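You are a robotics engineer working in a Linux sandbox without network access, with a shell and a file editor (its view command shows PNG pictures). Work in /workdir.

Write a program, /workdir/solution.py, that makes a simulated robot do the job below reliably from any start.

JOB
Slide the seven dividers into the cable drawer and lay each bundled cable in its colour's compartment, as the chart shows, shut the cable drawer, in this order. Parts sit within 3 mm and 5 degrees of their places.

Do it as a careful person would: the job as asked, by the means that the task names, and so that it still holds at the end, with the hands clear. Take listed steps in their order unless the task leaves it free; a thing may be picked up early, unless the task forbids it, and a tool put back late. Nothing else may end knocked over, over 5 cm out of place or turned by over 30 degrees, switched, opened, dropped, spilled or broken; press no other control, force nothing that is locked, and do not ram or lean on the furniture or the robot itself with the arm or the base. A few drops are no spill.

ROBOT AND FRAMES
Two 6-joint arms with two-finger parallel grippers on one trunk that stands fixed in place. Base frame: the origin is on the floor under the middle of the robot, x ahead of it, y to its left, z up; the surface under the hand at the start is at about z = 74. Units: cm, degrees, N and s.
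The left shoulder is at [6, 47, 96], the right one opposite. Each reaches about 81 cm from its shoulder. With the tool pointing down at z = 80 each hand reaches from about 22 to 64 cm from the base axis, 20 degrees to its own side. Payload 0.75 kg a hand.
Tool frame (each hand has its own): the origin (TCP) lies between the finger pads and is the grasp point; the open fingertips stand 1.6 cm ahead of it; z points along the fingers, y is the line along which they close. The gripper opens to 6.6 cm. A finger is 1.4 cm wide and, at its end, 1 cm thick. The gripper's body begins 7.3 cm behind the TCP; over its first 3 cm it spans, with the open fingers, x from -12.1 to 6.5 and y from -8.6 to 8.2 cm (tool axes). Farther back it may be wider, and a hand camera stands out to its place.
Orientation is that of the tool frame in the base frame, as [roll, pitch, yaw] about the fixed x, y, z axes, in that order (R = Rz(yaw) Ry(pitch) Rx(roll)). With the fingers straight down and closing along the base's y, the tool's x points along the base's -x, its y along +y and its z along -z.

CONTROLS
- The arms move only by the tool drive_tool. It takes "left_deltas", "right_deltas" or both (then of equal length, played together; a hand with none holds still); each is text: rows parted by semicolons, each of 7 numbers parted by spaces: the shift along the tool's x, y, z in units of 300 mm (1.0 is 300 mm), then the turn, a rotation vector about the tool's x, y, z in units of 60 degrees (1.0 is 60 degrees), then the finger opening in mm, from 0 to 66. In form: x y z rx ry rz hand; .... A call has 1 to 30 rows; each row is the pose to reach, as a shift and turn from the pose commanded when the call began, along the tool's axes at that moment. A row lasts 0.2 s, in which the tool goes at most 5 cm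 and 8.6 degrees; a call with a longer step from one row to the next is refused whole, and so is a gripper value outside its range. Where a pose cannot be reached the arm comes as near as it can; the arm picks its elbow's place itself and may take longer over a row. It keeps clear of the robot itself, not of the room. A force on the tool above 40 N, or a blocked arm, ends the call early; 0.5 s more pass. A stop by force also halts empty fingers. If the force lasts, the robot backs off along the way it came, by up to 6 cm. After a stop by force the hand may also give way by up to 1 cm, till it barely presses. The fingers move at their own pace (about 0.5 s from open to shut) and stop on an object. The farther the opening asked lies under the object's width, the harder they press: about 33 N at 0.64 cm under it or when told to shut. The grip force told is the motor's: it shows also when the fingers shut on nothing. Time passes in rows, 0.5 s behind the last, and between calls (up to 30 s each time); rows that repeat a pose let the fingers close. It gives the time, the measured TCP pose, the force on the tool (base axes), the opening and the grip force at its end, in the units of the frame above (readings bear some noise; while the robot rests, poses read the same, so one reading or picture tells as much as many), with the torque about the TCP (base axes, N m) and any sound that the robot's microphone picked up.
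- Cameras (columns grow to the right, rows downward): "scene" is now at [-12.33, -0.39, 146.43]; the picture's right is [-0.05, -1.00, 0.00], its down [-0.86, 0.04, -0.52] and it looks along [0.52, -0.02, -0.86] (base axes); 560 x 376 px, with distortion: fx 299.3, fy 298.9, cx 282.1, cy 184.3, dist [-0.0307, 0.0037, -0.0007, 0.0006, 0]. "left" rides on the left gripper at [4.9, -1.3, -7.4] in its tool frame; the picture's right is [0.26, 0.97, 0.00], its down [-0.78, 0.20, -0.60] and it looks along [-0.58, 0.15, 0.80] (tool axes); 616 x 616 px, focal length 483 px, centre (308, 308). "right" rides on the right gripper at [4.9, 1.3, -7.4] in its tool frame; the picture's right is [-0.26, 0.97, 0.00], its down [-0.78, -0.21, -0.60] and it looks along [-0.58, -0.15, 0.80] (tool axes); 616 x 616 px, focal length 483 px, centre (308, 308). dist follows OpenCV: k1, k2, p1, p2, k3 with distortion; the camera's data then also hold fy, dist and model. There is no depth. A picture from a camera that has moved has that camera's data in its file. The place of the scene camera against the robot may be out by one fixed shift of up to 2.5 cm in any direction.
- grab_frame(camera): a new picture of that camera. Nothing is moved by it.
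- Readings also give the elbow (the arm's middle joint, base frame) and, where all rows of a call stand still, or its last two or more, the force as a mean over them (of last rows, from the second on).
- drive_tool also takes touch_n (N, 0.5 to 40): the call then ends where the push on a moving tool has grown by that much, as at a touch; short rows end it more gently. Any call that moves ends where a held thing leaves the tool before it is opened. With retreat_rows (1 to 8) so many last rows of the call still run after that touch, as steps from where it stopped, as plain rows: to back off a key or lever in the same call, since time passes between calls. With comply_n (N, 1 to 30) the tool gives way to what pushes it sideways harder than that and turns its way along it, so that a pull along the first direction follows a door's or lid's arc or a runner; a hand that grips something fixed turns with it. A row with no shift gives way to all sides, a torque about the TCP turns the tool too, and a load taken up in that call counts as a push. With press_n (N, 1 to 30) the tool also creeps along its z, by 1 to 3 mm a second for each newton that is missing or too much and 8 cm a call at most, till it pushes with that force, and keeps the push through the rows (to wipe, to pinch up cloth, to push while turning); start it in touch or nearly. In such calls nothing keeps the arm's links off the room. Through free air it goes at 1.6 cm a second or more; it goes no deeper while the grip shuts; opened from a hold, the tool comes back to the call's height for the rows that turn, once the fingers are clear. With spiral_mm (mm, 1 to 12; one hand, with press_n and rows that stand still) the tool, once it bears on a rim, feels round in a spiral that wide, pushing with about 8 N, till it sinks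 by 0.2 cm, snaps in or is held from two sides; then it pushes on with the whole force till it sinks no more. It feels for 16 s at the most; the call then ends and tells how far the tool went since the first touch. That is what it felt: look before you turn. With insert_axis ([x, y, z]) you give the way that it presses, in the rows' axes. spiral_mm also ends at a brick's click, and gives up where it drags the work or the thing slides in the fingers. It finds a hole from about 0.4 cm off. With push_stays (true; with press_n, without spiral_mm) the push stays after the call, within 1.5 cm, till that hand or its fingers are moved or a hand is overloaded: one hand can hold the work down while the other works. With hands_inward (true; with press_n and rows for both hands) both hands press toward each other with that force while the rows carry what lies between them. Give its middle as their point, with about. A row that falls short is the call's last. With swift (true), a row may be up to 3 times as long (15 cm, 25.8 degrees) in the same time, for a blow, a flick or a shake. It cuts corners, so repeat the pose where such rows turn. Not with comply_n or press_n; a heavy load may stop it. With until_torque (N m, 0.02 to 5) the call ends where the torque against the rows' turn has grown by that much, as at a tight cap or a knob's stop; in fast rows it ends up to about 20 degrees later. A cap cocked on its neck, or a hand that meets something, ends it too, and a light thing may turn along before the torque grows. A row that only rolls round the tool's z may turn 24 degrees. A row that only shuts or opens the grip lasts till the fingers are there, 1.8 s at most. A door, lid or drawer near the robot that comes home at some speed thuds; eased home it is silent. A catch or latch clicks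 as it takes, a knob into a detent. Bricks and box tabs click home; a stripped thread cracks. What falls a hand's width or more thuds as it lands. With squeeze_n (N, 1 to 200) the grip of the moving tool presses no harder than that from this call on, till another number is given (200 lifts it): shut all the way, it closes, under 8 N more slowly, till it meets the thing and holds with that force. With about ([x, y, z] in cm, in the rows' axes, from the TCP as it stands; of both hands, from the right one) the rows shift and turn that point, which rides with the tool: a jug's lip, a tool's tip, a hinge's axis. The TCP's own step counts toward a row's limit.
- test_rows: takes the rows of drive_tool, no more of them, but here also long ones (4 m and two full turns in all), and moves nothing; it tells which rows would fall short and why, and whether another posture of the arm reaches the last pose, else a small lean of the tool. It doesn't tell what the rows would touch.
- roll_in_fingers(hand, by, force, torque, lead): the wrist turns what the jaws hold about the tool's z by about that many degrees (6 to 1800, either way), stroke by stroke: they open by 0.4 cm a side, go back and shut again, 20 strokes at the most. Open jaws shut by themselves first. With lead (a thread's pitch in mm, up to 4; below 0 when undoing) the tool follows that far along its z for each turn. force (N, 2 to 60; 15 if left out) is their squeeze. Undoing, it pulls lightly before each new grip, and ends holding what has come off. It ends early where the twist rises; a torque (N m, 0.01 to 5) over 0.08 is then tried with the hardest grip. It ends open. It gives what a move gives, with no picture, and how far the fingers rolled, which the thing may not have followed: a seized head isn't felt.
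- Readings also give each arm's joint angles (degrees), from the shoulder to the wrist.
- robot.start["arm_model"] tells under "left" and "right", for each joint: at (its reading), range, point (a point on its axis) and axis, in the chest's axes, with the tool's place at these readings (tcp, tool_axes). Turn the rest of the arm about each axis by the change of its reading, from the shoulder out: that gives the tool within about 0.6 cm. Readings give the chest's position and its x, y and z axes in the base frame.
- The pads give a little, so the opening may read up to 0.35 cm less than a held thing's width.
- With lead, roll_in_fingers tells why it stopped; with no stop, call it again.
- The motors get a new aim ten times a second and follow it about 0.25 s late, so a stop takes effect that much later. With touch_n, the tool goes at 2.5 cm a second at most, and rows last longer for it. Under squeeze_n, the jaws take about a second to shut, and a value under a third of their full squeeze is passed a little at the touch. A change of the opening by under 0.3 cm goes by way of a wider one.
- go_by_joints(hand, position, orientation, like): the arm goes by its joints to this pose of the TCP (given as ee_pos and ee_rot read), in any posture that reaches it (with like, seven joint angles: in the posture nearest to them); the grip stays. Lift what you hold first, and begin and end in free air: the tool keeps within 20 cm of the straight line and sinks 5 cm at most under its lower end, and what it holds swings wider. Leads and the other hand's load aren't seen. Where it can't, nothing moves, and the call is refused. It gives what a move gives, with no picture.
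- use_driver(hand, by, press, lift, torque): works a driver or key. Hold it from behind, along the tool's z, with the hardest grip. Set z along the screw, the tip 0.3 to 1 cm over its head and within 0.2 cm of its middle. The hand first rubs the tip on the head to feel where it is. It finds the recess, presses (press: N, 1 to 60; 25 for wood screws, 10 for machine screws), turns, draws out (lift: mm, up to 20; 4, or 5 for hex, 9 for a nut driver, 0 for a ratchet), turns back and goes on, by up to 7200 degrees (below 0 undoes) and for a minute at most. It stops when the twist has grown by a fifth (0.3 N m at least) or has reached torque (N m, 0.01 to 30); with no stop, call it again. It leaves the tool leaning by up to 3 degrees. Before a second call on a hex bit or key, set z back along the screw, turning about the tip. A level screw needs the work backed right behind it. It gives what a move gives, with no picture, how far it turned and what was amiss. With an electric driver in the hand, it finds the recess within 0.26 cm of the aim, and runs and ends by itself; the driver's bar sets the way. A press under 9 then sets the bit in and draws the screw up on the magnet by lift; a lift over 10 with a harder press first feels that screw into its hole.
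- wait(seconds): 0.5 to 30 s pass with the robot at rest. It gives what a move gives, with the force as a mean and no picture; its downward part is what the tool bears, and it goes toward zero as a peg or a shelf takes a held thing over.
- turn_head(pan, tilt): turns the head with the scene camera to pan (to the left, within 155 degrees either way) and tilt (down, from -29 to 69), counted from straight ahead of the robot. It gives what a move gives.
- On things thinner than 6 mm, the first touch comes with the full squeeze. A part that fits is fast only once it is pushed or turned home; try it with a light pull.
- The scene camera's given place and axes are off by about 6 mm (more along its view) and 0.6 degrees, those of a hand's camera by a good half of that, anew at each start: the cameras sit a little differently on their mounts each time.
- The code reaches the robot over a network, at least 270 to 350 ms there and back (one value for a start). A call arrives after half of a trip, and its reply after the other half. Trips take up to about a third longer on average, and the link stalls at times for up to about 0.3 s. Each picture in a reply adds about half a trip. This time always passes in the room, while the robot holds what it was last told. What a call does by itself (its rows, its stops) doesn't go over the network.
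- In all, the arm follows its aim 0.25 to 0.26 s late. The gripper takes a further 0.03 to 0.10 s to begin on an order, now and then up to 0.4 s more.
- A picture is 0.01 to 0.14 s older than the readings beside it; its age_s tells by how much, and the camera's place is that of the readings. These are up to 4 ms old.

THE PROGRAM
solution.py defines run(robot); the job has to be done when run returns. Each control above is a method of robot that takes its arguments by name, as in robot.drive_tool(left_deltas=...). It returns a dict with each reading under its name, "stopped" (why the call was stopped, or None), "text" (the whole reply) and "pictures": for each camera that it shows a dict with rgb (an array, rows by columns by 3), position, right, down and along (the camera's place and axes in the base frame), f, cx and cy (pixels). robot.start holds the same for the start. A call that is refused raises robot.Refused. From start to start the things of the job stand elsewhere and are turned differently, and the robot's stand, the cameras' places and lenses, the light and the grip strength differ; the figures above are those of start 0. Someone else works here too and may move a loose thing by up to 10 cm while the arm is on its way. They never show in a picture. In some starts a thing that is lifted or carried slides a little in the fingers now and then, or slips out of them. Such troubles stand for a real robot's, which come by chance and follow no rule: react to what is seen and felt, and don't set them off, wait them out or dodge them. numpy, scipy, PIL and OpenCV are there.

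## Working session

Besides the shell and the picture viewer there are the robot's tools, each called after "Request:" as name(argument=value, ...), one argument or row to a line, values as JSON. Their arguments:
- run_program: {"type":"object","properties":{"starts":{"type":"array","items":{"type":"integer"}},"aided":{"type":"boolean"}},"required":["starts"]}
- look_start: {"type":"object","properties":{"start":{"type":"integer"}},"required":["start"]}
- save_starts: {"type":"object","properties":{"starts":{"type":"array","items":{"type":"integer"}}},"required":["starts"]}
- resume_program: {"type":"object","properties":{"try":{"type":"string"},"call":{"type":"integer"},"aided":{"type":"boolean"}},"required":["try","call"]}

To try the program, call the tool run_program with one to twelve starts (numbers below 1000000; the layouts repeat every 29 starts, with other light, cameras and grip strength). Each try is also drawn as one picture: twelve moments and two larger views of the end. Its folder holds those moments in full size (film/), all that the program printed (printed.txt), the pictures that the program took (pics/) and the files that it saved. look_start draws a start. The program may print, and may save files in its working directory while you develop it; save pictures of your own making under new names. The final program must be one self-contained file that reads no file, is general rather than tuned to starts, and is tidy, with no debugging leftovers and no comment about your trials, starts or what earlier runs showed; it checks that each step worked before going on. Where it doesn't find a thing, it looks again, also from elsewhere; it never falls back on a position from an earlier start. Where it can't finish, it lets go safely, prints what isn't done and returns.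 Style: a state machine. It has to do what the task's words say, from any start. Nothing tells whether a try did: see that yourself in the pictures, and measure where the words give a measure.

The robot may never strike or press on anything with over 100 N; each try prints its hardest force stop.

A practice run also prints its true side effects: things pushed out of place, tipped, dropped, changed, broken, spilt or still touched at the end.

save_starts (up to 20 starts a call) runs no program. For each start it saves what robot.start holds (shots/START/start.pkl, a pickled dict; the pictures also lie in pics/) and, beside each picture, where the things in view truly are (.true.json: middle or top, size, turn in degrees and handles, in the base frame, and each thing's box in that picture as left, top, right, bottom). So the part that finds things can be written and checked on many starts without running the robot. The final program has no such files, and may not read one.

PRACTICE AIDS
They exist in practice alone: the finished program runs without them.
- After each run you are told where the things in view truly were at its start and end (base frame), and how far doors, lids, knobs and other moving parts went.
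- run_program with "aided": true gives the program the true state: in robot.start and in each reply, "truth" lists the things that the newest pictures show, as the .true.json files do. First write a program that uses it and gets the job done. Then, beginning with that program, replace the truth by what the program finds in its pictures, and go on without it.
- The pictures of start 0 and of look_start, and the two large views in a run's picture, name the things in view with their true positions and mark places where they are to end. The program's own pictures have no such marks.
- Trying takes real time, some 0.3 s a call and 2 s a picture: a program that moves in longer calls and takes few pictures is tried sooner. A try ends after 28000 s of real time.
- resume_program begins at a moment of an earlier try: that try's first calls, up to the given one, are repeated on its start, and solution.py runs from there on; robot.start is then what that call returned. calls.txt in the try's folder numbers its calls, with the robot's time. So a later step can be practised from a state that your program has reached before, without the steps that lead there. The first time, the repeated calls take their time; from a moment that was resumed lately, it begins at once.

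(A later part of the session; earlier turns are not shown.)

```bash
cd /workdir && cat src/g_arm.py
```

```text
# ------------------------------------------------------------------ the arms

OPEN, SHUT = 6.6, 0.0
TCP = pose([0, 0, -TCP_TO_TIP])
TIP_OFFSET = pose([0.4, 0, -0.1])
NOTHING = np.zeros((0, 3))
STRETCHED = 27
MOST_BIAS = np.array([0.6, 1.8, 1.3, 0.8, 0.8, 0.8])


class Setback(Exception):
    """A step did not work as meant; the state machine decides what to do about it."""


class Arm:
    """One arm.  Its poses are in the world frame, once it has been calibrated against the drawer."""

    def __init__(self, robot, side, room):
        self.robot, self.side, self.room, self.sign = robot, side, room, 1 if side == 'left' else -1
        self.take(robot.start)
        first = robot.start.get('pictures', {}).get(side) or robot.grab_frame(camera=side)['pictures'][side]
        self.read_mount = inverse(forward(side, self.joints)) @ Picture(first).camera
        self.mount = inverse(TIP_OFFSET) @ self.read_mount
        self.offsets, self.shift, self.table_tone = np.zeros(6), np.zeros(3), USUAL_TABLE
        self.aim, self.adrift = forward(side, self.joints), False
        self.sense, self.bias = np.zeros(6), np.zeros((2, 6))
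        self.opening, self.load, self.held, self.stopped, self.knocks = OPEN, NOTHING, None, None, 0
        self.random = np.random.default_rng(0)

    def take(self, reply):
        """Note the readings of a reply."""
        self.gap = reply[f'{self.side}_finger_gap']
        self.force = np.array(reply[f'{self.side}_force'])
        self.joints = np.delete(reply[f'{self.side}_joint angles'], 2) * JOINT_SIGNS[self.side]
        rotation = Rotation.from_euler('xyz', reply[f'{self.side}_ee_rot'], degrees=True).as_matrix()
        self.read = pose(reply[f'{self.side}_ee_pos'], rotation) @ inverse(TCP)
        self.refine_joints(self.read)

    def refine_joints(self, read):
        finer = nearest_posture(self.side, read, self.joints)
        if finer is not None and np.abs(finer - self.joints).max() < 2:
            self.joints = finer

    def pose_at(self, q):
        return shifted(forward(self.side, q + self.offsets), self.shift) @ TIP_OFFSET

    @property
    def pose(self):
        return self.pose_at(self.joints)

    def postures(self, T):
        found = postures(self.side, shifted(T @ inverse(TIP_OFFSET), -self.shift))
        return [q - self.offsets for q in found if in_range(q - self.offsets)]

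    def look(self):
        picture = Picture(self.robot.grab_frame(camera=self.side)['pictures'][self.side])
        self.refine_joints(picture.camera @ inverse(self.read_mount))
        picture.joints, picture.camera, picture.table = self.joints, self.pose @ self.mount, self.table_tone
        picture.mask_fingers(self.mount, self.gap)
        return picture

    def calibrate(self, sightings):
        """Fit the joints' zero errors and the shoulder's place to (joint angles, true camera pose) pairs.

        Returns the distance that is left for each pair."""
        def errors(x):
            self.offsets, self.shift = x[:6], x[6:]
            return np.array([to_vector(inverse(self.pose_at(q)) @ camera @ inverse(self.mount)) for q, camera in sightings])

        def misfit(x):
            return np.r_[(errors(x) / np.repeat([0.15, 0.3], 3)).ravel(), x / [1.2, 0.7, 0.7, 4, 4, 4, 2, 2, 1]]

        return np.linalg.norm(errors(least_squares(misfit, np.zeros(9), loss='soft_l1').x)[:, :3], axis=1)

    # Planning

    def next_posture(self, T, q, leeway):
        """The posture next to q for this pose; given leeway, or with the wrist nearly straight, one that comes close."""
        exact = min(self.postures(T), key=lambda other: np.abs(other - q).sum(), default=None)
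        if exact is not None and np.abs(exact - q).max() < 15:
            return exact
        if abs(q[4]) > 25 and not leeway:
            return None

        def misfit(other):
            return np.r_[to_vector(inverse(T) @ self.pose_at(other)) * np.repeat([10, 1], 3), 0.1 * (other - q)]

        near = least_squares(misfit, np.clip(q, JOINT_LOW, JOINT_HIGH), bounds=(JOINT_LOW, JOINT_HIGH), xtol=1e-4).x
        return near if np.abs(misfit(near)[:6]).max() < 3 + leeway else None

    def line(self, start, goals, step=2.0, leeway=0):
        """Postures along straight lines through the goals, or None if the arm cannot follow them."""
        path, T = [start], self.pose_at(start)
        for goal in goals:
            v = to_vector(inverse(T) @ goal)
            count = int(np.ceil(max(np.linalg.norm(v[:3]) / step, np.linalg.norm(v[3:]) / 5, 0.1)))
            for k in range(1, count + 1):
                path.append(self.next_posture(blend(T, goal, k / count), path[-1], leeway))
                if path[-1] is None:
                    return None
            T = goal
        return path[1:]

    def sweep(self, corners):
        """Postures along straight lines in joint space, near enough to each other to be rows of a call."""
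        path = [corners[0]]
        for start, end in zip(corners, corners[1:]):
            count = 1 + int(np.abs(end - start).max() / 7)
            while True:
                leg = np.linspace(start, end, count + 1)
                poses = [forward(self.side, q) @ TCP for q in leg]
                steps = np.array([to_vector(inverse(A) @ B) for A, B in zip(poses, poses[1:])]).reshape(-1, 2, 3)
                excess = (np.linalg.norm(steps, axis=2) / [3.6, 6.8]).max()
                if excess <= 1:
                    break
                count = 1 + int(count * excess)
            path += list(leg[1:])
        return path[1:]

    def clearance(self, path, gap=None, load=None, ignore=()):
        """For each posture, the room that is left around the arm, the hand and what it carries."""
        hand = np.concatenate([hand_points(self.gap if gap is None else gap), self.load if load is None else load])
        joints = np.array([elbow_and_wrist(self.side, q) for q in path]) + self.shift
        forearm = joints[:, :1] + np.linspace(0, 1, 8)[:, None] * (joints[:, 1:] - joints[:, :1])
        return np.minimum(self.room.clearance(np.array([apply(self.pose_at(q), hand) for q in path]), ignore),
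                          self.room.clearance(forearm, ignore) - LINK_RADIUS)

    def posture_for(self, goals, margin=0.0, elbow=STRETCHED, **shape):
        """The handiest posture at the first goal from which the arm gets through the others, or None."""
        for q in sorted(self.postures(goals[0]), key=lambda q: abs(q[3]) + 0.3 * abs(q[5])):
            path = self.line(q, goals)
            if path and min(p[2] for p in path) > elbow and self.clearance(path, **shape).min() > margin:
                return q
        return None

    def strain(self, T):
        """How near this pose brings the arm to being stretched, folded, twisted or straight in the wrist."""
        return min((max(0, 35 - abs(q[4])) / 8 + max(0, 55 - q[2], q[2] - 135) / 15 + abs(q[3]) / 90 + abs(q[5]) / 180
                    for q in self.postures(T)), default=np.inf)

    def viewpoint(self, target, attitudes, distance=24.0):
        """A posture, in the first of the attitudes that is free, with the target in sight clear of the fingers."""
        for R in attitudes:
            q = self.posture_for([pose(target - R @ apply(self.mount, np.array([0, -0.25, 1]) * distance), R)], 2.0, gap=OPEN)
            if q is not None:
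                return q
        return None

    def raised(self, q, height):
        """The posture that holds the hand higher by this much; if that twists the wrist, one that raises the wrist."""
        lifted = sorted(self.postures(shifted(self.pose_at(q), [0, 0, height])), key=lambda other: np.abs(other - q).max())
        if not lifted:
            return q + [0, -height, 0, 0, 0, 0]
        return lifted[0] if np.abs(lifted[0] - q).max() < 45 else np.r_[lifted[0][:3], q[3:]]

    def detours(self, start, goal, tries):
        """Lists of postures to go by, the plainest first."""
        yield []
        for height in (4, 7, 12):
            up, over, down = (self.raised(q, height) for q in (start, (start + goal) / 2, goal))
            yield from ([over], [up], [down], [up, down])
        up, down = self.raised(start, 4), self.raised(goal, 4)
        for spread in np.linspace(0.3, 1.5, tries):
            middle = (start + goal) / 2 + [0, -8, 0, 0, 0, 0] + self.random.normal(0, [15, 15, 15, 25, 25, 25]) * spread
            middle = np.clip(middle, JOINT_LOW + 1, JOINT_HIGH - 1)
            yield [up, middle, down] if self.random.random() < 0.6 else [middle]

    def keeps_clear(self, path, margin, slope):
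        """Whether a path keeps this margin, which narrows with this slope to the room that there is at its ends."""
        steps = np.diff([forward(self.side, q)[:3, 3] for q in path], axis=0)
        gone, room = np.r_[0, np.linalg.norm(steps, axis=1).cumsum()], self.clearance(path)
        narrowed = np.minimum(room[0] + slope * gone, room[-1] + slope * (gone[-1] - gone)) - 0.25
        return (room > np.minimum(margin, narrowed)).all()

    def free_paths(self, goal):
        """Paths to this posture, those with the widest margin first."""
        for margin, slope, tries in ((3.0, 0.4, 20), (1.8, 0.2, 60), (0.7, 0.03, 150)):
            for vias in self.detours(self.joints, goal, tries):
                rows = np.array([self.joints, *self.sweep([self.joints, *vias, goal])])
                finer = np.r_[np.linspace(rows[:-1], rows[1:], 3, endpoint=False, axis=1).reshape(-1, 6), [goal]]
                if all(map(in_range, vias)) and all(self.keeps_clear(path, margin, slope) for path in (rows, finer)):
                    log('    route', margin, len(vias), len(rows), self.clearance(rows[[0, -1]])) if margin < 3 else None  #dbg
                    yield list(rows[1:])

    def swing(self, path):
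        """How far a path swings the hand's load back towards the robot, or high above the table."""
        x, _, z = np.array([(self.pose_at(q) @ self.held)[:3, 3] for q in path]).T
        return max(0, min(x[0], x[-1], 33) - x.min() - 2) + max(0, z.max() - max(z[0], z[-1], 102) - 2) / 2

    def route(self, goal):
        """A free path to this posture; with a load, one that swings it as little as can be found."""
        options = []
        for path in itertools.islice(self.free_paths(goal), 20):
            options.append((0 if self.held is None else self.swing(path), path))
            if options[-1][0] == 0:
                break
        if not options:
            raise Setback(f'the {self.side} arm finds no free way')
        return min(options, key=lambda option: option[0])[1]

    # Moving

    def lag(self, q, sense):
        """How far gravity and friction leave each joint from its aim when it moves in this sense."""
        upper = UPPER_ARM * np.sin(np.radians(q[1] + ELBOW_OFFSET)) / 30
        weight = forward(self.side, q) @ [0, 0, -13, 1]
        fore = (weight[:3] - SHOULDERS[self.side]) @ turn('z', q[0])[:, 0] / 30 - upper
        load = 0.78 * upper + 0.57 * fore
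        wrist = [forward(self.side, q)[2, 2] - forward(self.side, q + np.eye(6)[j])[2, 2] for j in (3, 4)]
        sag = np.array([0, load, 0.37, 31 * wrist[0], 33 * wrist[1], 0])
        friction = np.array([0.15, 0.36 + 0.38 * abs(load), 0.36, 0.1, 0.13, 0.07])
        return sag - sense * friction + self.bias[(sense > 0).astype(int), range(6)]

    def drive(self, aims, opening=None):
        """Send the aims as rows.  Returns whether they ran to their end."""
        self.opening = self.opening if opening is None else opening
        aims = subdivided([self.aim] + aims)
        for first in range(0, len(aims), 30):
            batch = aims[first:first + 30]
            rows = [to_vector(inverse(self.aim @ TCP) @ T @ TCP) / np.repeat([30, 60], 3) for T in batch]
            text = ';'.join(' '.join(f'{x:.6f}' for x in row) + f' {10 * self.opening:.1f}' for row in rows)
            reply = self.robot.drive_tool(**{f'{self.side}_deltas': text})
            self.take(reply)
            self.stopped = reply['stopped']
            self.knocks += 'force' in str(self.stopped)
            finished = not self.stopped and 'out of reach' not in reply['text']
            self.aim, self.adrift = (batch[-1], self.adrift) if finished else (self.read, True)
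            if self.held is not None and (self.gap < 0.1 or 'left the tool' in str(self.stopped)):
                raise Setback(f'the {self.side} hand lost what it held')
            if not finished:
                return False
        return True

    def anchor(self):
        """Give the arm its aim outright.  Rows count from the last aim, which a call that ends early leaves in doubt."""
        T, self.adrift = self.aim @ TCP, False
        angles = Rotation.from_matrix(T[:3, :3]).as_euler('xyz', degrees=True)
        like = np.insert(self.joints * JOINT_SIGNS[self.side], 2, 0)
        try:
            self.take(self.robot.go_by_joints(hand=self.side, position=T[:3, 3].tolist(), orientation=angles.tolist(),
                                              like=like.tolist()))
        except self.robot.Refused:
            self.adrift = True
        log('   anchored', self.robot.n, self.adrift, self.joints - np.delete(like, 2) * JOINT_SIGNS[self.side])  #dbg

    def follow(self, path, opening=None, touching=False):
        """Drive through the postures, allowing for the joints' lag."""
        aims, turning = [], self.joints
        start = self.joints  #dbg
        for q in path:
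            moving = np.abs(q - turning) > [0.05, 0.1, 0.1, 0.15, 0.15, 0.15]
            self.sense, turning = np.where(moving, np.sign(q - turning), self.sense), np.where(moving, q, turning)
            aims.append(forward(self.side, q - self.lag(q, self.sense)))
        finished = self.drive(aims + aims[-1:], opening)
        dump('follow', self.side, np.array(path), start, self.joints, self.sense, self.bias.copy(), touching, finished, np.array([q - self.lag(q, self.sense) for q in path[-1:]]))  #dbg
        error = self.joints - path[-1]
        if finished and not touching and (path[-1][2] > 45 or abs(error[2]) < 2.5):
            self.bias[(self.sense > 0).astype(int), range(6)] += np.clip(error, -0.6, 0.6) * np.repeat([0.6, 0.25], 3)
            self.bias = np.clip(self.bias, -MOST_BIAS, MOST_BIAS)
        return finished

    def move(self, *goals, step=2.0, touching=False):
        """Go in straight lines through the goals; only a move that is meant to touch may end early."""
        path = self.line(self.joints, goals, step, leeway=4)
        if path is None:
            raise Setback(f'the {self.side} arm cannot get there')
        if not self.follow(path, touching=touching) and not touching:
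            raise Setback(f'the {self.side} arm was stopped')

    def settle(self, goal, within=0.2, tries=3):
        """Correct until the fingertips are within this distance of the goal."""
        for _ in range(tries):
            if np.linalg.norm(self.pose[:3, 3] - goal[:3, 3]) > within:
                self.move(goal)

    def gain_room(self):
        """In a tight place, go up a little if that gives more room."""
        path = self.line(self.joints, [shifted(self.pose, [0, 0, 3])], 1.0) or []
        room = self.clearance([self.joints, *path])
        if room[0] < 1.5 and room.min() > room[0] - 0.2 and room[-1] > room[0] + 0.4:
            self.follow(path, touching=True)

    def travel(self, q, opening=None):
        """Go through free air to this posture."""
        if q is None:
            raise Setback(f'the {self.side} arm cannot get there')
        self.gain_room()
        for _ in range(2):
            finished = self.follow(self.route(q) + [q], opening)
            if finished and (np.abs(self.joints - q) < [5, 6, 10, 30, 8, 30]).all():
                if self.adrift and q[2] > 55 and abs(q[4]) > 25:
                    self.anchor()
                return
            log('   travel off', self.joints, q)  #dbg
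            if self.stopped:
                break
        raise Setback(f'the {self.side} arm was held up on its way')

    def rise(self, height):
        """Go straight up, as far towards this height as the arm can."""
        for part in (1, 0.6, 0.3):
            path = self.line(self.joints, [shifted(self.pose, [0, 0, part * height])], 1.0)
            if path:
                self.follow(path, touching=True)
                return

    def back_out(self):
        """Go up, but first back if the hand or its load is under something."""
        way = self.room.way_out(apply(self.pose, np.r_[hand_points(self.gap), self.load]), ('table', 'stray', *COLOURS))
        path = None if way is None or way[1, 0] == 0 else self.line(self.joints, [shifted(self.pose, way[1])], 1.0)
        if path:
            self.follow(path, touching=True)
        self.rise(5)

    def park(self):
        """Stand by the arm's own shoulder, clear of the other arm and of the head's view."""
        T = pose([22, 45 * self.sign, 104], attitude())
        if np.linalg.norm(self.pose[:3, 3] - T[:3, 3]) > 6:
            self.travel(self.posture_for([T], load=NOTHING))

    def grip(self, opening):
        self.drive([self.aim] * 3, opening)

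    def hold(self, held, solid):
        """Note that a thing of this shape sits in the hand with this pose."""
        self.held, self.load = from_vector(to_vector(held)), apply(held, box_points(solid, 2.5))

    def let_go(self, opening):
        self.held, self.load = None, NOTHING
        self.grip(opening)


def subdivided(poses):
    """The poses after the first, with more put in wherever a step is too long for one row."""
    rows = []
    for A, B in zip(poses, poses[1:]):
        step = to_vector(inverse(A @ TCP) @ B @ TCP)
        count = 1 + int(max(np.linalg.norm(step[:3]) / 4.8, np.linalg.norm(step[3:]) / 8.3))
        rows += [blend(A, B, k / count) for k in range(1, count + 1)]
    return rows
```

```bash
cd /workdir && cat src/h_dividers.py
```

```text
# ------------------------------------------------------------------ handling dividers

def face_grip(from_end, lean, depth):
    """A hand's pose on a divider's faces: over its top edge, leaning back over its near end."""
    return pose([from_end - DIVIDER[0] / 2, 0, DIVIDER[2] / 2 - depth], attitude(0, lean))


def cross_grips(divider):
    """Poses of the hand astride a divider that lies or leans, with the fingertips just above its lower edge."""
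    along = divider[:3, 0]
    aside = np.cross([0, 0, 1], along) / np.hypot(*along[:2])
    level_frame = pose(rotation=divider[:3, :3].T @ np.c_[along, aside, np.cross(along, aside)])
    height = 0.5 - abs(level_frame[2, 2]) * DIVIDER[2] / 2
    places = itertools.product((8, 0, 20, 32), (-3, -1.5, -5.3, 0)) if abs(level_frame[2, 2]) < 0.8 else ()
    return [level_frame @ pose([x, 0, height], attitude(0, lean)) for lean, x in places]


FITTING_GRIPS = (face_grip(5.0, 40, 1.2), face_grip(4.7, 45, 0.85), face_grip(5.6, 36, 1.2))
REACHING_GRIPS = (face_grip(3.8, 49, 0.85), face_grip(3.0, 54, 0.85))
PLAIN_GRIPS = [face_grip(3.5, lean, depth) for depth in (1.2, 0.7) for lean in (28, 18, 38, 8)]
DIVIDER_FEET = np.array([[-1, 0, -1], [1, 0, -1]]) * DIVIDER / 2
STAND_OFF = pose([0, 0, -2.3])
STRAIGHT_UP = np.array([[0, 0, 1.4], [0, 0, 5]])
END_FOR_END = pose(rotation=turn('z', 180))
FLIPS = [np.eye(4)] + [pose(rotation=turn(axis, 180)) for axis in 'zxy']

WIDE_SEARCH = pose_grid(span(1.2, 0.3), span(1.2, 0.3), span(1.2, 0.3), [0], span(3, 3), span(3, 3))
CLOSE_SEARCH = pose_grid([0], span(0.7, 0.05), span(0.2, 0.2), span(2, 2), [0], span(2, 1))
HELD_SEARCH = pose_grid(span(0.5, 0.1), [0], span(0.5, 0.1), span(1.5, 0.75), span(6, 1.5), [0])
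ROLLED_SEARCH = pose_grid(span(0.8, 0.4), [0], span(1.2, 0.2), span(32, 4), span(9, 3), [0])
SLIPPED_SEARCH = pose_grid(span(1.6, 0.2), [0], span(1.6, 0.2), span(1.5, 1.5), span(26, 2), [0])


def width_in(grip):
    """How wide a divider is between the fingers of this grip."""
    return np.abs(grip[:3, 1]) @ DIVIDER


def opening_for(grip):
    return width_in(grip) + 1.4


def in_groove(groove, x=0.0, z=0.0):
    """A divider's pose in the drawer's frame, with its far end a trifle low."""
    return pose([x, groove_y(groove), z + DIVIDER[2] / 2], turn('y', 0.6))


def deepest(groove, held):
    """How near to the floor a divider that is held so gets before the hand meets the drawer's front."""
    front = Room()
    front.put('front', np.eye(4), [FRONT_PANEL, HANDLE])
    hand = apply(inverse(held), hand_points(DIVIDER[1]))
    return next((z for z in np.arange(0, 1.6, 0.1) if front.clearance(apply(in_groove(groove, 0, z), hand)) > -0.2), 1.6)


def fitting_posture(arm, drawer, groove, held, elbow):
    """The posture above a groove from which the arm, its elbow bent this much, can lower a divider into it; or None."""
    places = ((-1.2, 7.2), (0.2, 6.1), (0, deepest(groove, held)))
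    goals = [drawer @ in_groove(groove, x, z) @ inverse(held) for x, z in places]
    return arm.posture_for(goals, -0.3, elbow, gap=DIVIDER[1], load=NOTHING, ignore=('dividers',))


def suits_fitting(held):
    """Whether a divider that is held so leaves the camera a good view of its groove."""
    hand = inverse(held)
    return any(abs(hand[0, 3] - grip[0, 3]) < 1.0 and abs(hand[2, 3] - 0.95) < 0.75 and
               np.linalg.norm(to_vector(held @ grip)[3:]) < 8 for grip in FITTING_GRIPS + REACHING_GRIPS)


def crowded(arm, divider, grip, ignore=()):
    """Whether something else stands between the open fingers of this grip."""
    jaw = np.linspace([0, -0.5, 0], [0, 0.5, 0], 20) * opening_for(grip) - [0, 0, 1]
    return arm.room.clearance(apply(divider @ grip, jaw), ('stray', 'given', *COLOURS, *ignore)) < 0


def taking_posture(arm, divider, grip, way=(), ignore=()):
    """The posture from which the arm can look at a divider, take it with this grip and go this way with it; or None."""
    goals = [divider @ grip @ STAND_OFF, divider @ grip, *(shifted(divider @ grip, shift) for shift in way)]
    if crowded(arm, divider, grip, ['rack']):
        return None
    return arm.posture_for(goals, 0.2, gap=opening_for(grip), load=NOTHING, ignore=ignore)


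def side_view(arm, divider, attempt=0):
    """A posture from which the hand's camera sees a divider's face: its left one, or the upper one if it is tilted."""
    side = -1 if divider[2, 1] < -0.2 else 1
    angles = itertools.product(np.roll([30, 20, 10], -attempt), np.roll([35, 25, 50, 65], -2 * attempt))
    attitudes = [divider[:3, :3] @ attitude(-11 * arm.sign - side * swing, lean) for lean, swing in angles]
    return arm.viewpoint(apply(divider, [-1, 0, 0]), attitudes)


def sight_divider(arm, guess, search, spread):
    divider, fit = fit_divider(arm.look(), guess, search, spread)
    log('  take', arm.robot.n, to_vector(inverse(guess) @ divider), fit.count, round(fit.share, 2), 'true', true_offset(arm, divider))  #dbg
    if fit.count < 100 or fit.share < 0.5:
        raise Setback('no divider is where it was expected')
    return divider


def pinch(arm, divider, grip):
    """Line up on a divider by sight and close on its faces.  Returns its pose in the hand."""
    arm.settle(divider @ grip @ STAND_OFF, 0.45, 2)
    divider = sight_divider(arm, divider, CLOSE_SEARCH, [0.05, 1, 0.1, 1, 0.2, 1.5])
    arm.move(divider @ grip @ STAND_OFF, divider @ grip, step=0.6)
    arm.settle(divider @ grip, 0.2, 2)
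    log('   hand', to_vector(inverse(divider @ grip) @ arm.pose))  #dbg
    arm.grip(SHUT)
    return from_vector(to_vector(inverse(arm.pose) @ divider @ grip) * [1, 0, 1, 0, 1, 0]) @ inverse(grip)


def straddle(arm, divider, grip):
    """Feel for what a divider lies on and close on its edges, which may tip it up.  Returns its pose in the hand."""
    arm.move(divider @ grip, step=0.6, touching=True)
    arm.move(shifted(divider @ grip, [0, 0, -1.1]), step=0.2, touching=True)
    log('   hand', to_vector(inverse(divider @ grip) @ arm.pose), arm.force)  #dbg
    arm.move(arm.pose, touching=True)
    arm.grip(SHUT)
    held = pose(to_vector(inverse(arm.pose) @ divider @ grip)[:3] * [1, 0, 1]) @ inverse(grip)
    if arm.gap < width_in(grip) - 0.6:
        slope = np.degrees(np.arccos([abs(grip[2, 1]), max(arm.gap - 0.3, 0) / DIVIDER[2]]))
        rise = np.diff(np.sin(np.radians(slope)))[0] * DIVIDER[2] / 2
        tipping = np.sign(divider[2, 1] * divider[2, 2]) * (slope[1] - slope[0])
        held = pose(rise * arm.pose[2, :3]) @ held @ pose(rotation=turn('x', -tipping))
    return held


def keep_higher(arm, held):
    """Slide up along two dividers that stand face to face in the fingers, and close on the one that stands higher."""
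    divider = arm.pose @ held
    arm.grip(arm.gap + 0.6)
    arm.move(shifted(arm.pose, [0, 0, RACK_Z + DIVIDER[2] / 2 + 0.3 - arm.pose[2, 3]]), step=0.3, touching=True)
    arm.grip(SHUT)
    return inverse(arm.pose) @ divider


def take_divider(arm, divider, grip, q):
    """From this posture, take hold of a divider whose place is known fairly well."""
    arm.travel(q, opening_for(grip))
    by_edges = width_in(grip) > 1
    held = (straddle if by_edges else pinch)(arm, divider, grip)
    log('   gap', arm.gap, width_in(grip), crowded(arm, divider, grip))  #dbg
    if by_edges and 0.5 < arm.gap < 1:
        held = keep_higher(arm, held)
        log('   higher', arm.gap)  #dbg
    if not (0.1 < arm.gap < 0.5 or (by_edges and 1.5 < arm.gap < DIVIDER[2] + 0.4 and not crowded(arm, divider, grip))):
        raise Setback('the fingers missed the divider')
    arm.hold(held, DIVIDER_BOX)


def see_held_divider(arm, picture, hiding=()):
    """Note where the divider now sits in the hand, as the picture shows it.  Returns whether it shows."""
    hand = inverse(arm.held)
    picture.mask_fingers(arm.mount, arm.gap, (-arm.sign,) if arm.gap < 1 else (-1, 1))
    for T, solids in hiding:
        picture.mask(T, solids)
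    searches = [(HELD_SEARCH, hand, 1.5, 0.6), (SLIPPED_SEARCH, hand, 1.5, 0.72)]
    if arm.gap > 1:
        searches.insert(0, (ROLLED_SEARCH, pose([hand[0, 3], 0, 0], turn('x', heading(hand[1:3, 1]))), 6, 0.6))
    for search, about, roll, least in searches:
        divider, fit = fit_divider(picture, arm.pose @ arm.held, search, [1, 0.05, 1, roll, 3, 0.4], about)
        log('     held', to_vector(inverse(arm.pose) @ divider @ hand), fit.count, round(fit.share, 2))  #dbg
        if fit.count > 60 and fit.share > least:
            arm.hold(inverse(arm.pose) @ divider, DIVIDER_BOX)
            return True
    return False


def handovers(giver, taker, grip, x):
    """Ways to pass the divider on, easiest first: (giver's pose, the divider's pose as the taker faces it)."""
    options = []
    for giving in (flip @ inverse(giver.held) for flip in FLIPS):
        between = Room()
        between.put('hand', giving, hand_solids(giver.gap + 1.5))
        room = between.clearance(apply(grip, hand_points(opening_for(grip))))
        for ahead, z, swing, roll, pitch in itertools.product((0, 4), (86, 90, 94), *[(0, 30, 60, 90)] * 2, (0, 20, -20)):
            place = pose([x + ahead, 0, z], turn('z', -taker.sign * swing) @ turn('y', pitch) @ turn('x', -taker.sign * roll))
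            if room > 0.5:
                cost = giver.strain(place @ giving) + taker.strain(place @ grip) + (z + ahead / 2) / 8 + 1 / room
                options.append((cost, place @ giving, place))
    return [option[1:] for option in sorted(options, key=lambda option: option[0]) if option[0] < np.inf]


class Insertion:
    """Steers a held divider into its groove by sight: over the front panel, into line, and down."""

    def __init__(self, arm, drawer, groove, filled):
        self.arm, self.drawer, self.groove, self.filled = arm, drawer, groove, filled
        self.sidesteps, self.aside = itertools.cycle((0.12, -0.12, 0.0)), 0.0
        self.clear, self.pull = 0.15, 0.25

    def goal(self, x, z, y=0.0):
        return self.drawer @ shifted(in_groove(self.groove, x, z), [0, self.aside + y, 0]) @ inverse(self.arm.held)

    def sight(self, drawer_too):
        """Look afresh.  Returns the divider's near and far foot, measured from the middle of the groove."""
        arm, picture = self.arm, self.arm.look()
        drawer = track_drawer(picture, self.drawer, self.filled) if drawer_too else None
        self.drawer = self.drawer if drawer is None else drawer
        if not see_held_divider(arm, picture, [(self.drawer, [FRONT_PANEL])]):
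            raise Setback('the divider cannot be made out in the fingers')
        feet = apply(inverse(self.drawer) @ arm.pose @ arm.held, DIVIDER_FEET) - [0, groove_y(self.groove), 0]
        log('    sight', arm.robot.n, feet[0], feet[1], drawer_too and drawer is not None, 'true', true_divider(arm, self.groove), 'F', arm.force)  #dbg
        return feet

    def run(self):
        state = self.above_panel
        for _ in range(30):
            state = state(self.sight(state in (self.above_panel, self.behind_panel)))
            if state is None:
                return
        raise Setback('the divider does not enter its groove')

    def correct(self, feet, top, bottom):
        """The joints overshoot when they reverse, so a correction goes on downward if there is room."""
        height = feet[:, 2].mean() - 0.15
        height = min(height, top) if height > bottom else top + 0.4 * (height < bottom - 0.3)
        self.arm.move(self.goal(self.clear, height), step=0.5, touching=feet[:, 2].min() < WALL_TOP + 0.1)

    def above_panel(self, feet):
        ahead = feet[0, 0] + DIVIDER[0] / 2 - self.clear
        if -0.15 < ahead < 0.4 and np.abs(feet[:, 1]).max() < 0.4 and feet[0, 2] < 7.2:
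            self.correct(feet, 4.9, 4.3)
            return self.behind_panel
        self.correct(feet, 6.5, 5.75)
        return self.above_panel

    def behind_panel(self, feet):
        """Once in line, go down with the near end drawn against the panel, which drags it towards the shoulder."""
        if feet[0, 2] > PANEL_TOP - 0.1 and feet[0, 2] > feet[1, 2] + 0.45:
            self.clear = min(self.clear + 0.15, 0.5)
            self.correct(feet, 6.5, 5.75)
            return self.above_panel
        if np.abs(feet[:, 1] - self.aside).max() < 0.16 and feet[:, 2].max() < PANEL_TOP - 0.15:
            self.arm.move(*(self.goal(-self.pull, z, -0.05 * self.arm.sign) for z in (4.2, 2.4)), step=0.25, touching=True)
            return self.entering
        self.correct(feet, 4.9, 4.3)
        return self.behind_panel

    def entering(self, feet):
        """Go a little deeper if it is not plain whether the higher end is in."""
        if not 3.25 <= feet[:, 2].max() < 3.55:
            return self.entered(feet)
        self.arm.move(self.goal(-self.pull, 1.7), step=0.25, touching=True)
        return self.entered

    def entered(self, feet):
        """Go on down if both ends are in; else back off, to try again away from where the higher end is caught."""
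        if feet[:, 2].max() < 3.25:
            self.arm.move(self.goal(-0.2, deepest(self.groove, self.arm.held) - 0.15, -self.aside), step=0.4, touching=True)
            return None
        caught = feet[feet[:, 2].argmax()]
        self.aside = np.clip(self.aside - 0.7 * caught[1], -0.25, 0.25) if abs(caught[1]) > 0.15 else next(self.sidesteps)
        self.pull = min(self.pull + 0.12 * (caught[0] > HALF_INSIDE), 0.6)
        self.arm.rise(5.0 - feet[:, 2].mean())
        return self.behind_panel


def seat_of(picture, drawer, groove, filled):
    """How high the near and the far foot of the divider in this groove stand; None if none shows there."""
    seat = pose([0, groove_y(groove), DIVIDER[2] / 2])
    hiding = [(drawer, DRAWER_SOLIDS + divider_solids(set(filled) - {groove}))]
    search = pose_grid([0], span(0.1, 0.1), np.arange(-0.2, 2.5, 0.1), [0], span(4, 0.8), [0])
    divider, fit = fit_divider(picture, drawer @ seat, search, [0.1, 0.05, 2, 0.5, 4, 0.2], hiding=hiding)
    feet = apply(inverse(drawer) @ divider, DIVIDER_FEET)
    log('    seat', groove, feet[0], feet[1], fit.count, round(fit.share, 2))  #dbg
    return feet[:, 2] if fit.count > 80 and fit.share > 0.5 else None
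```

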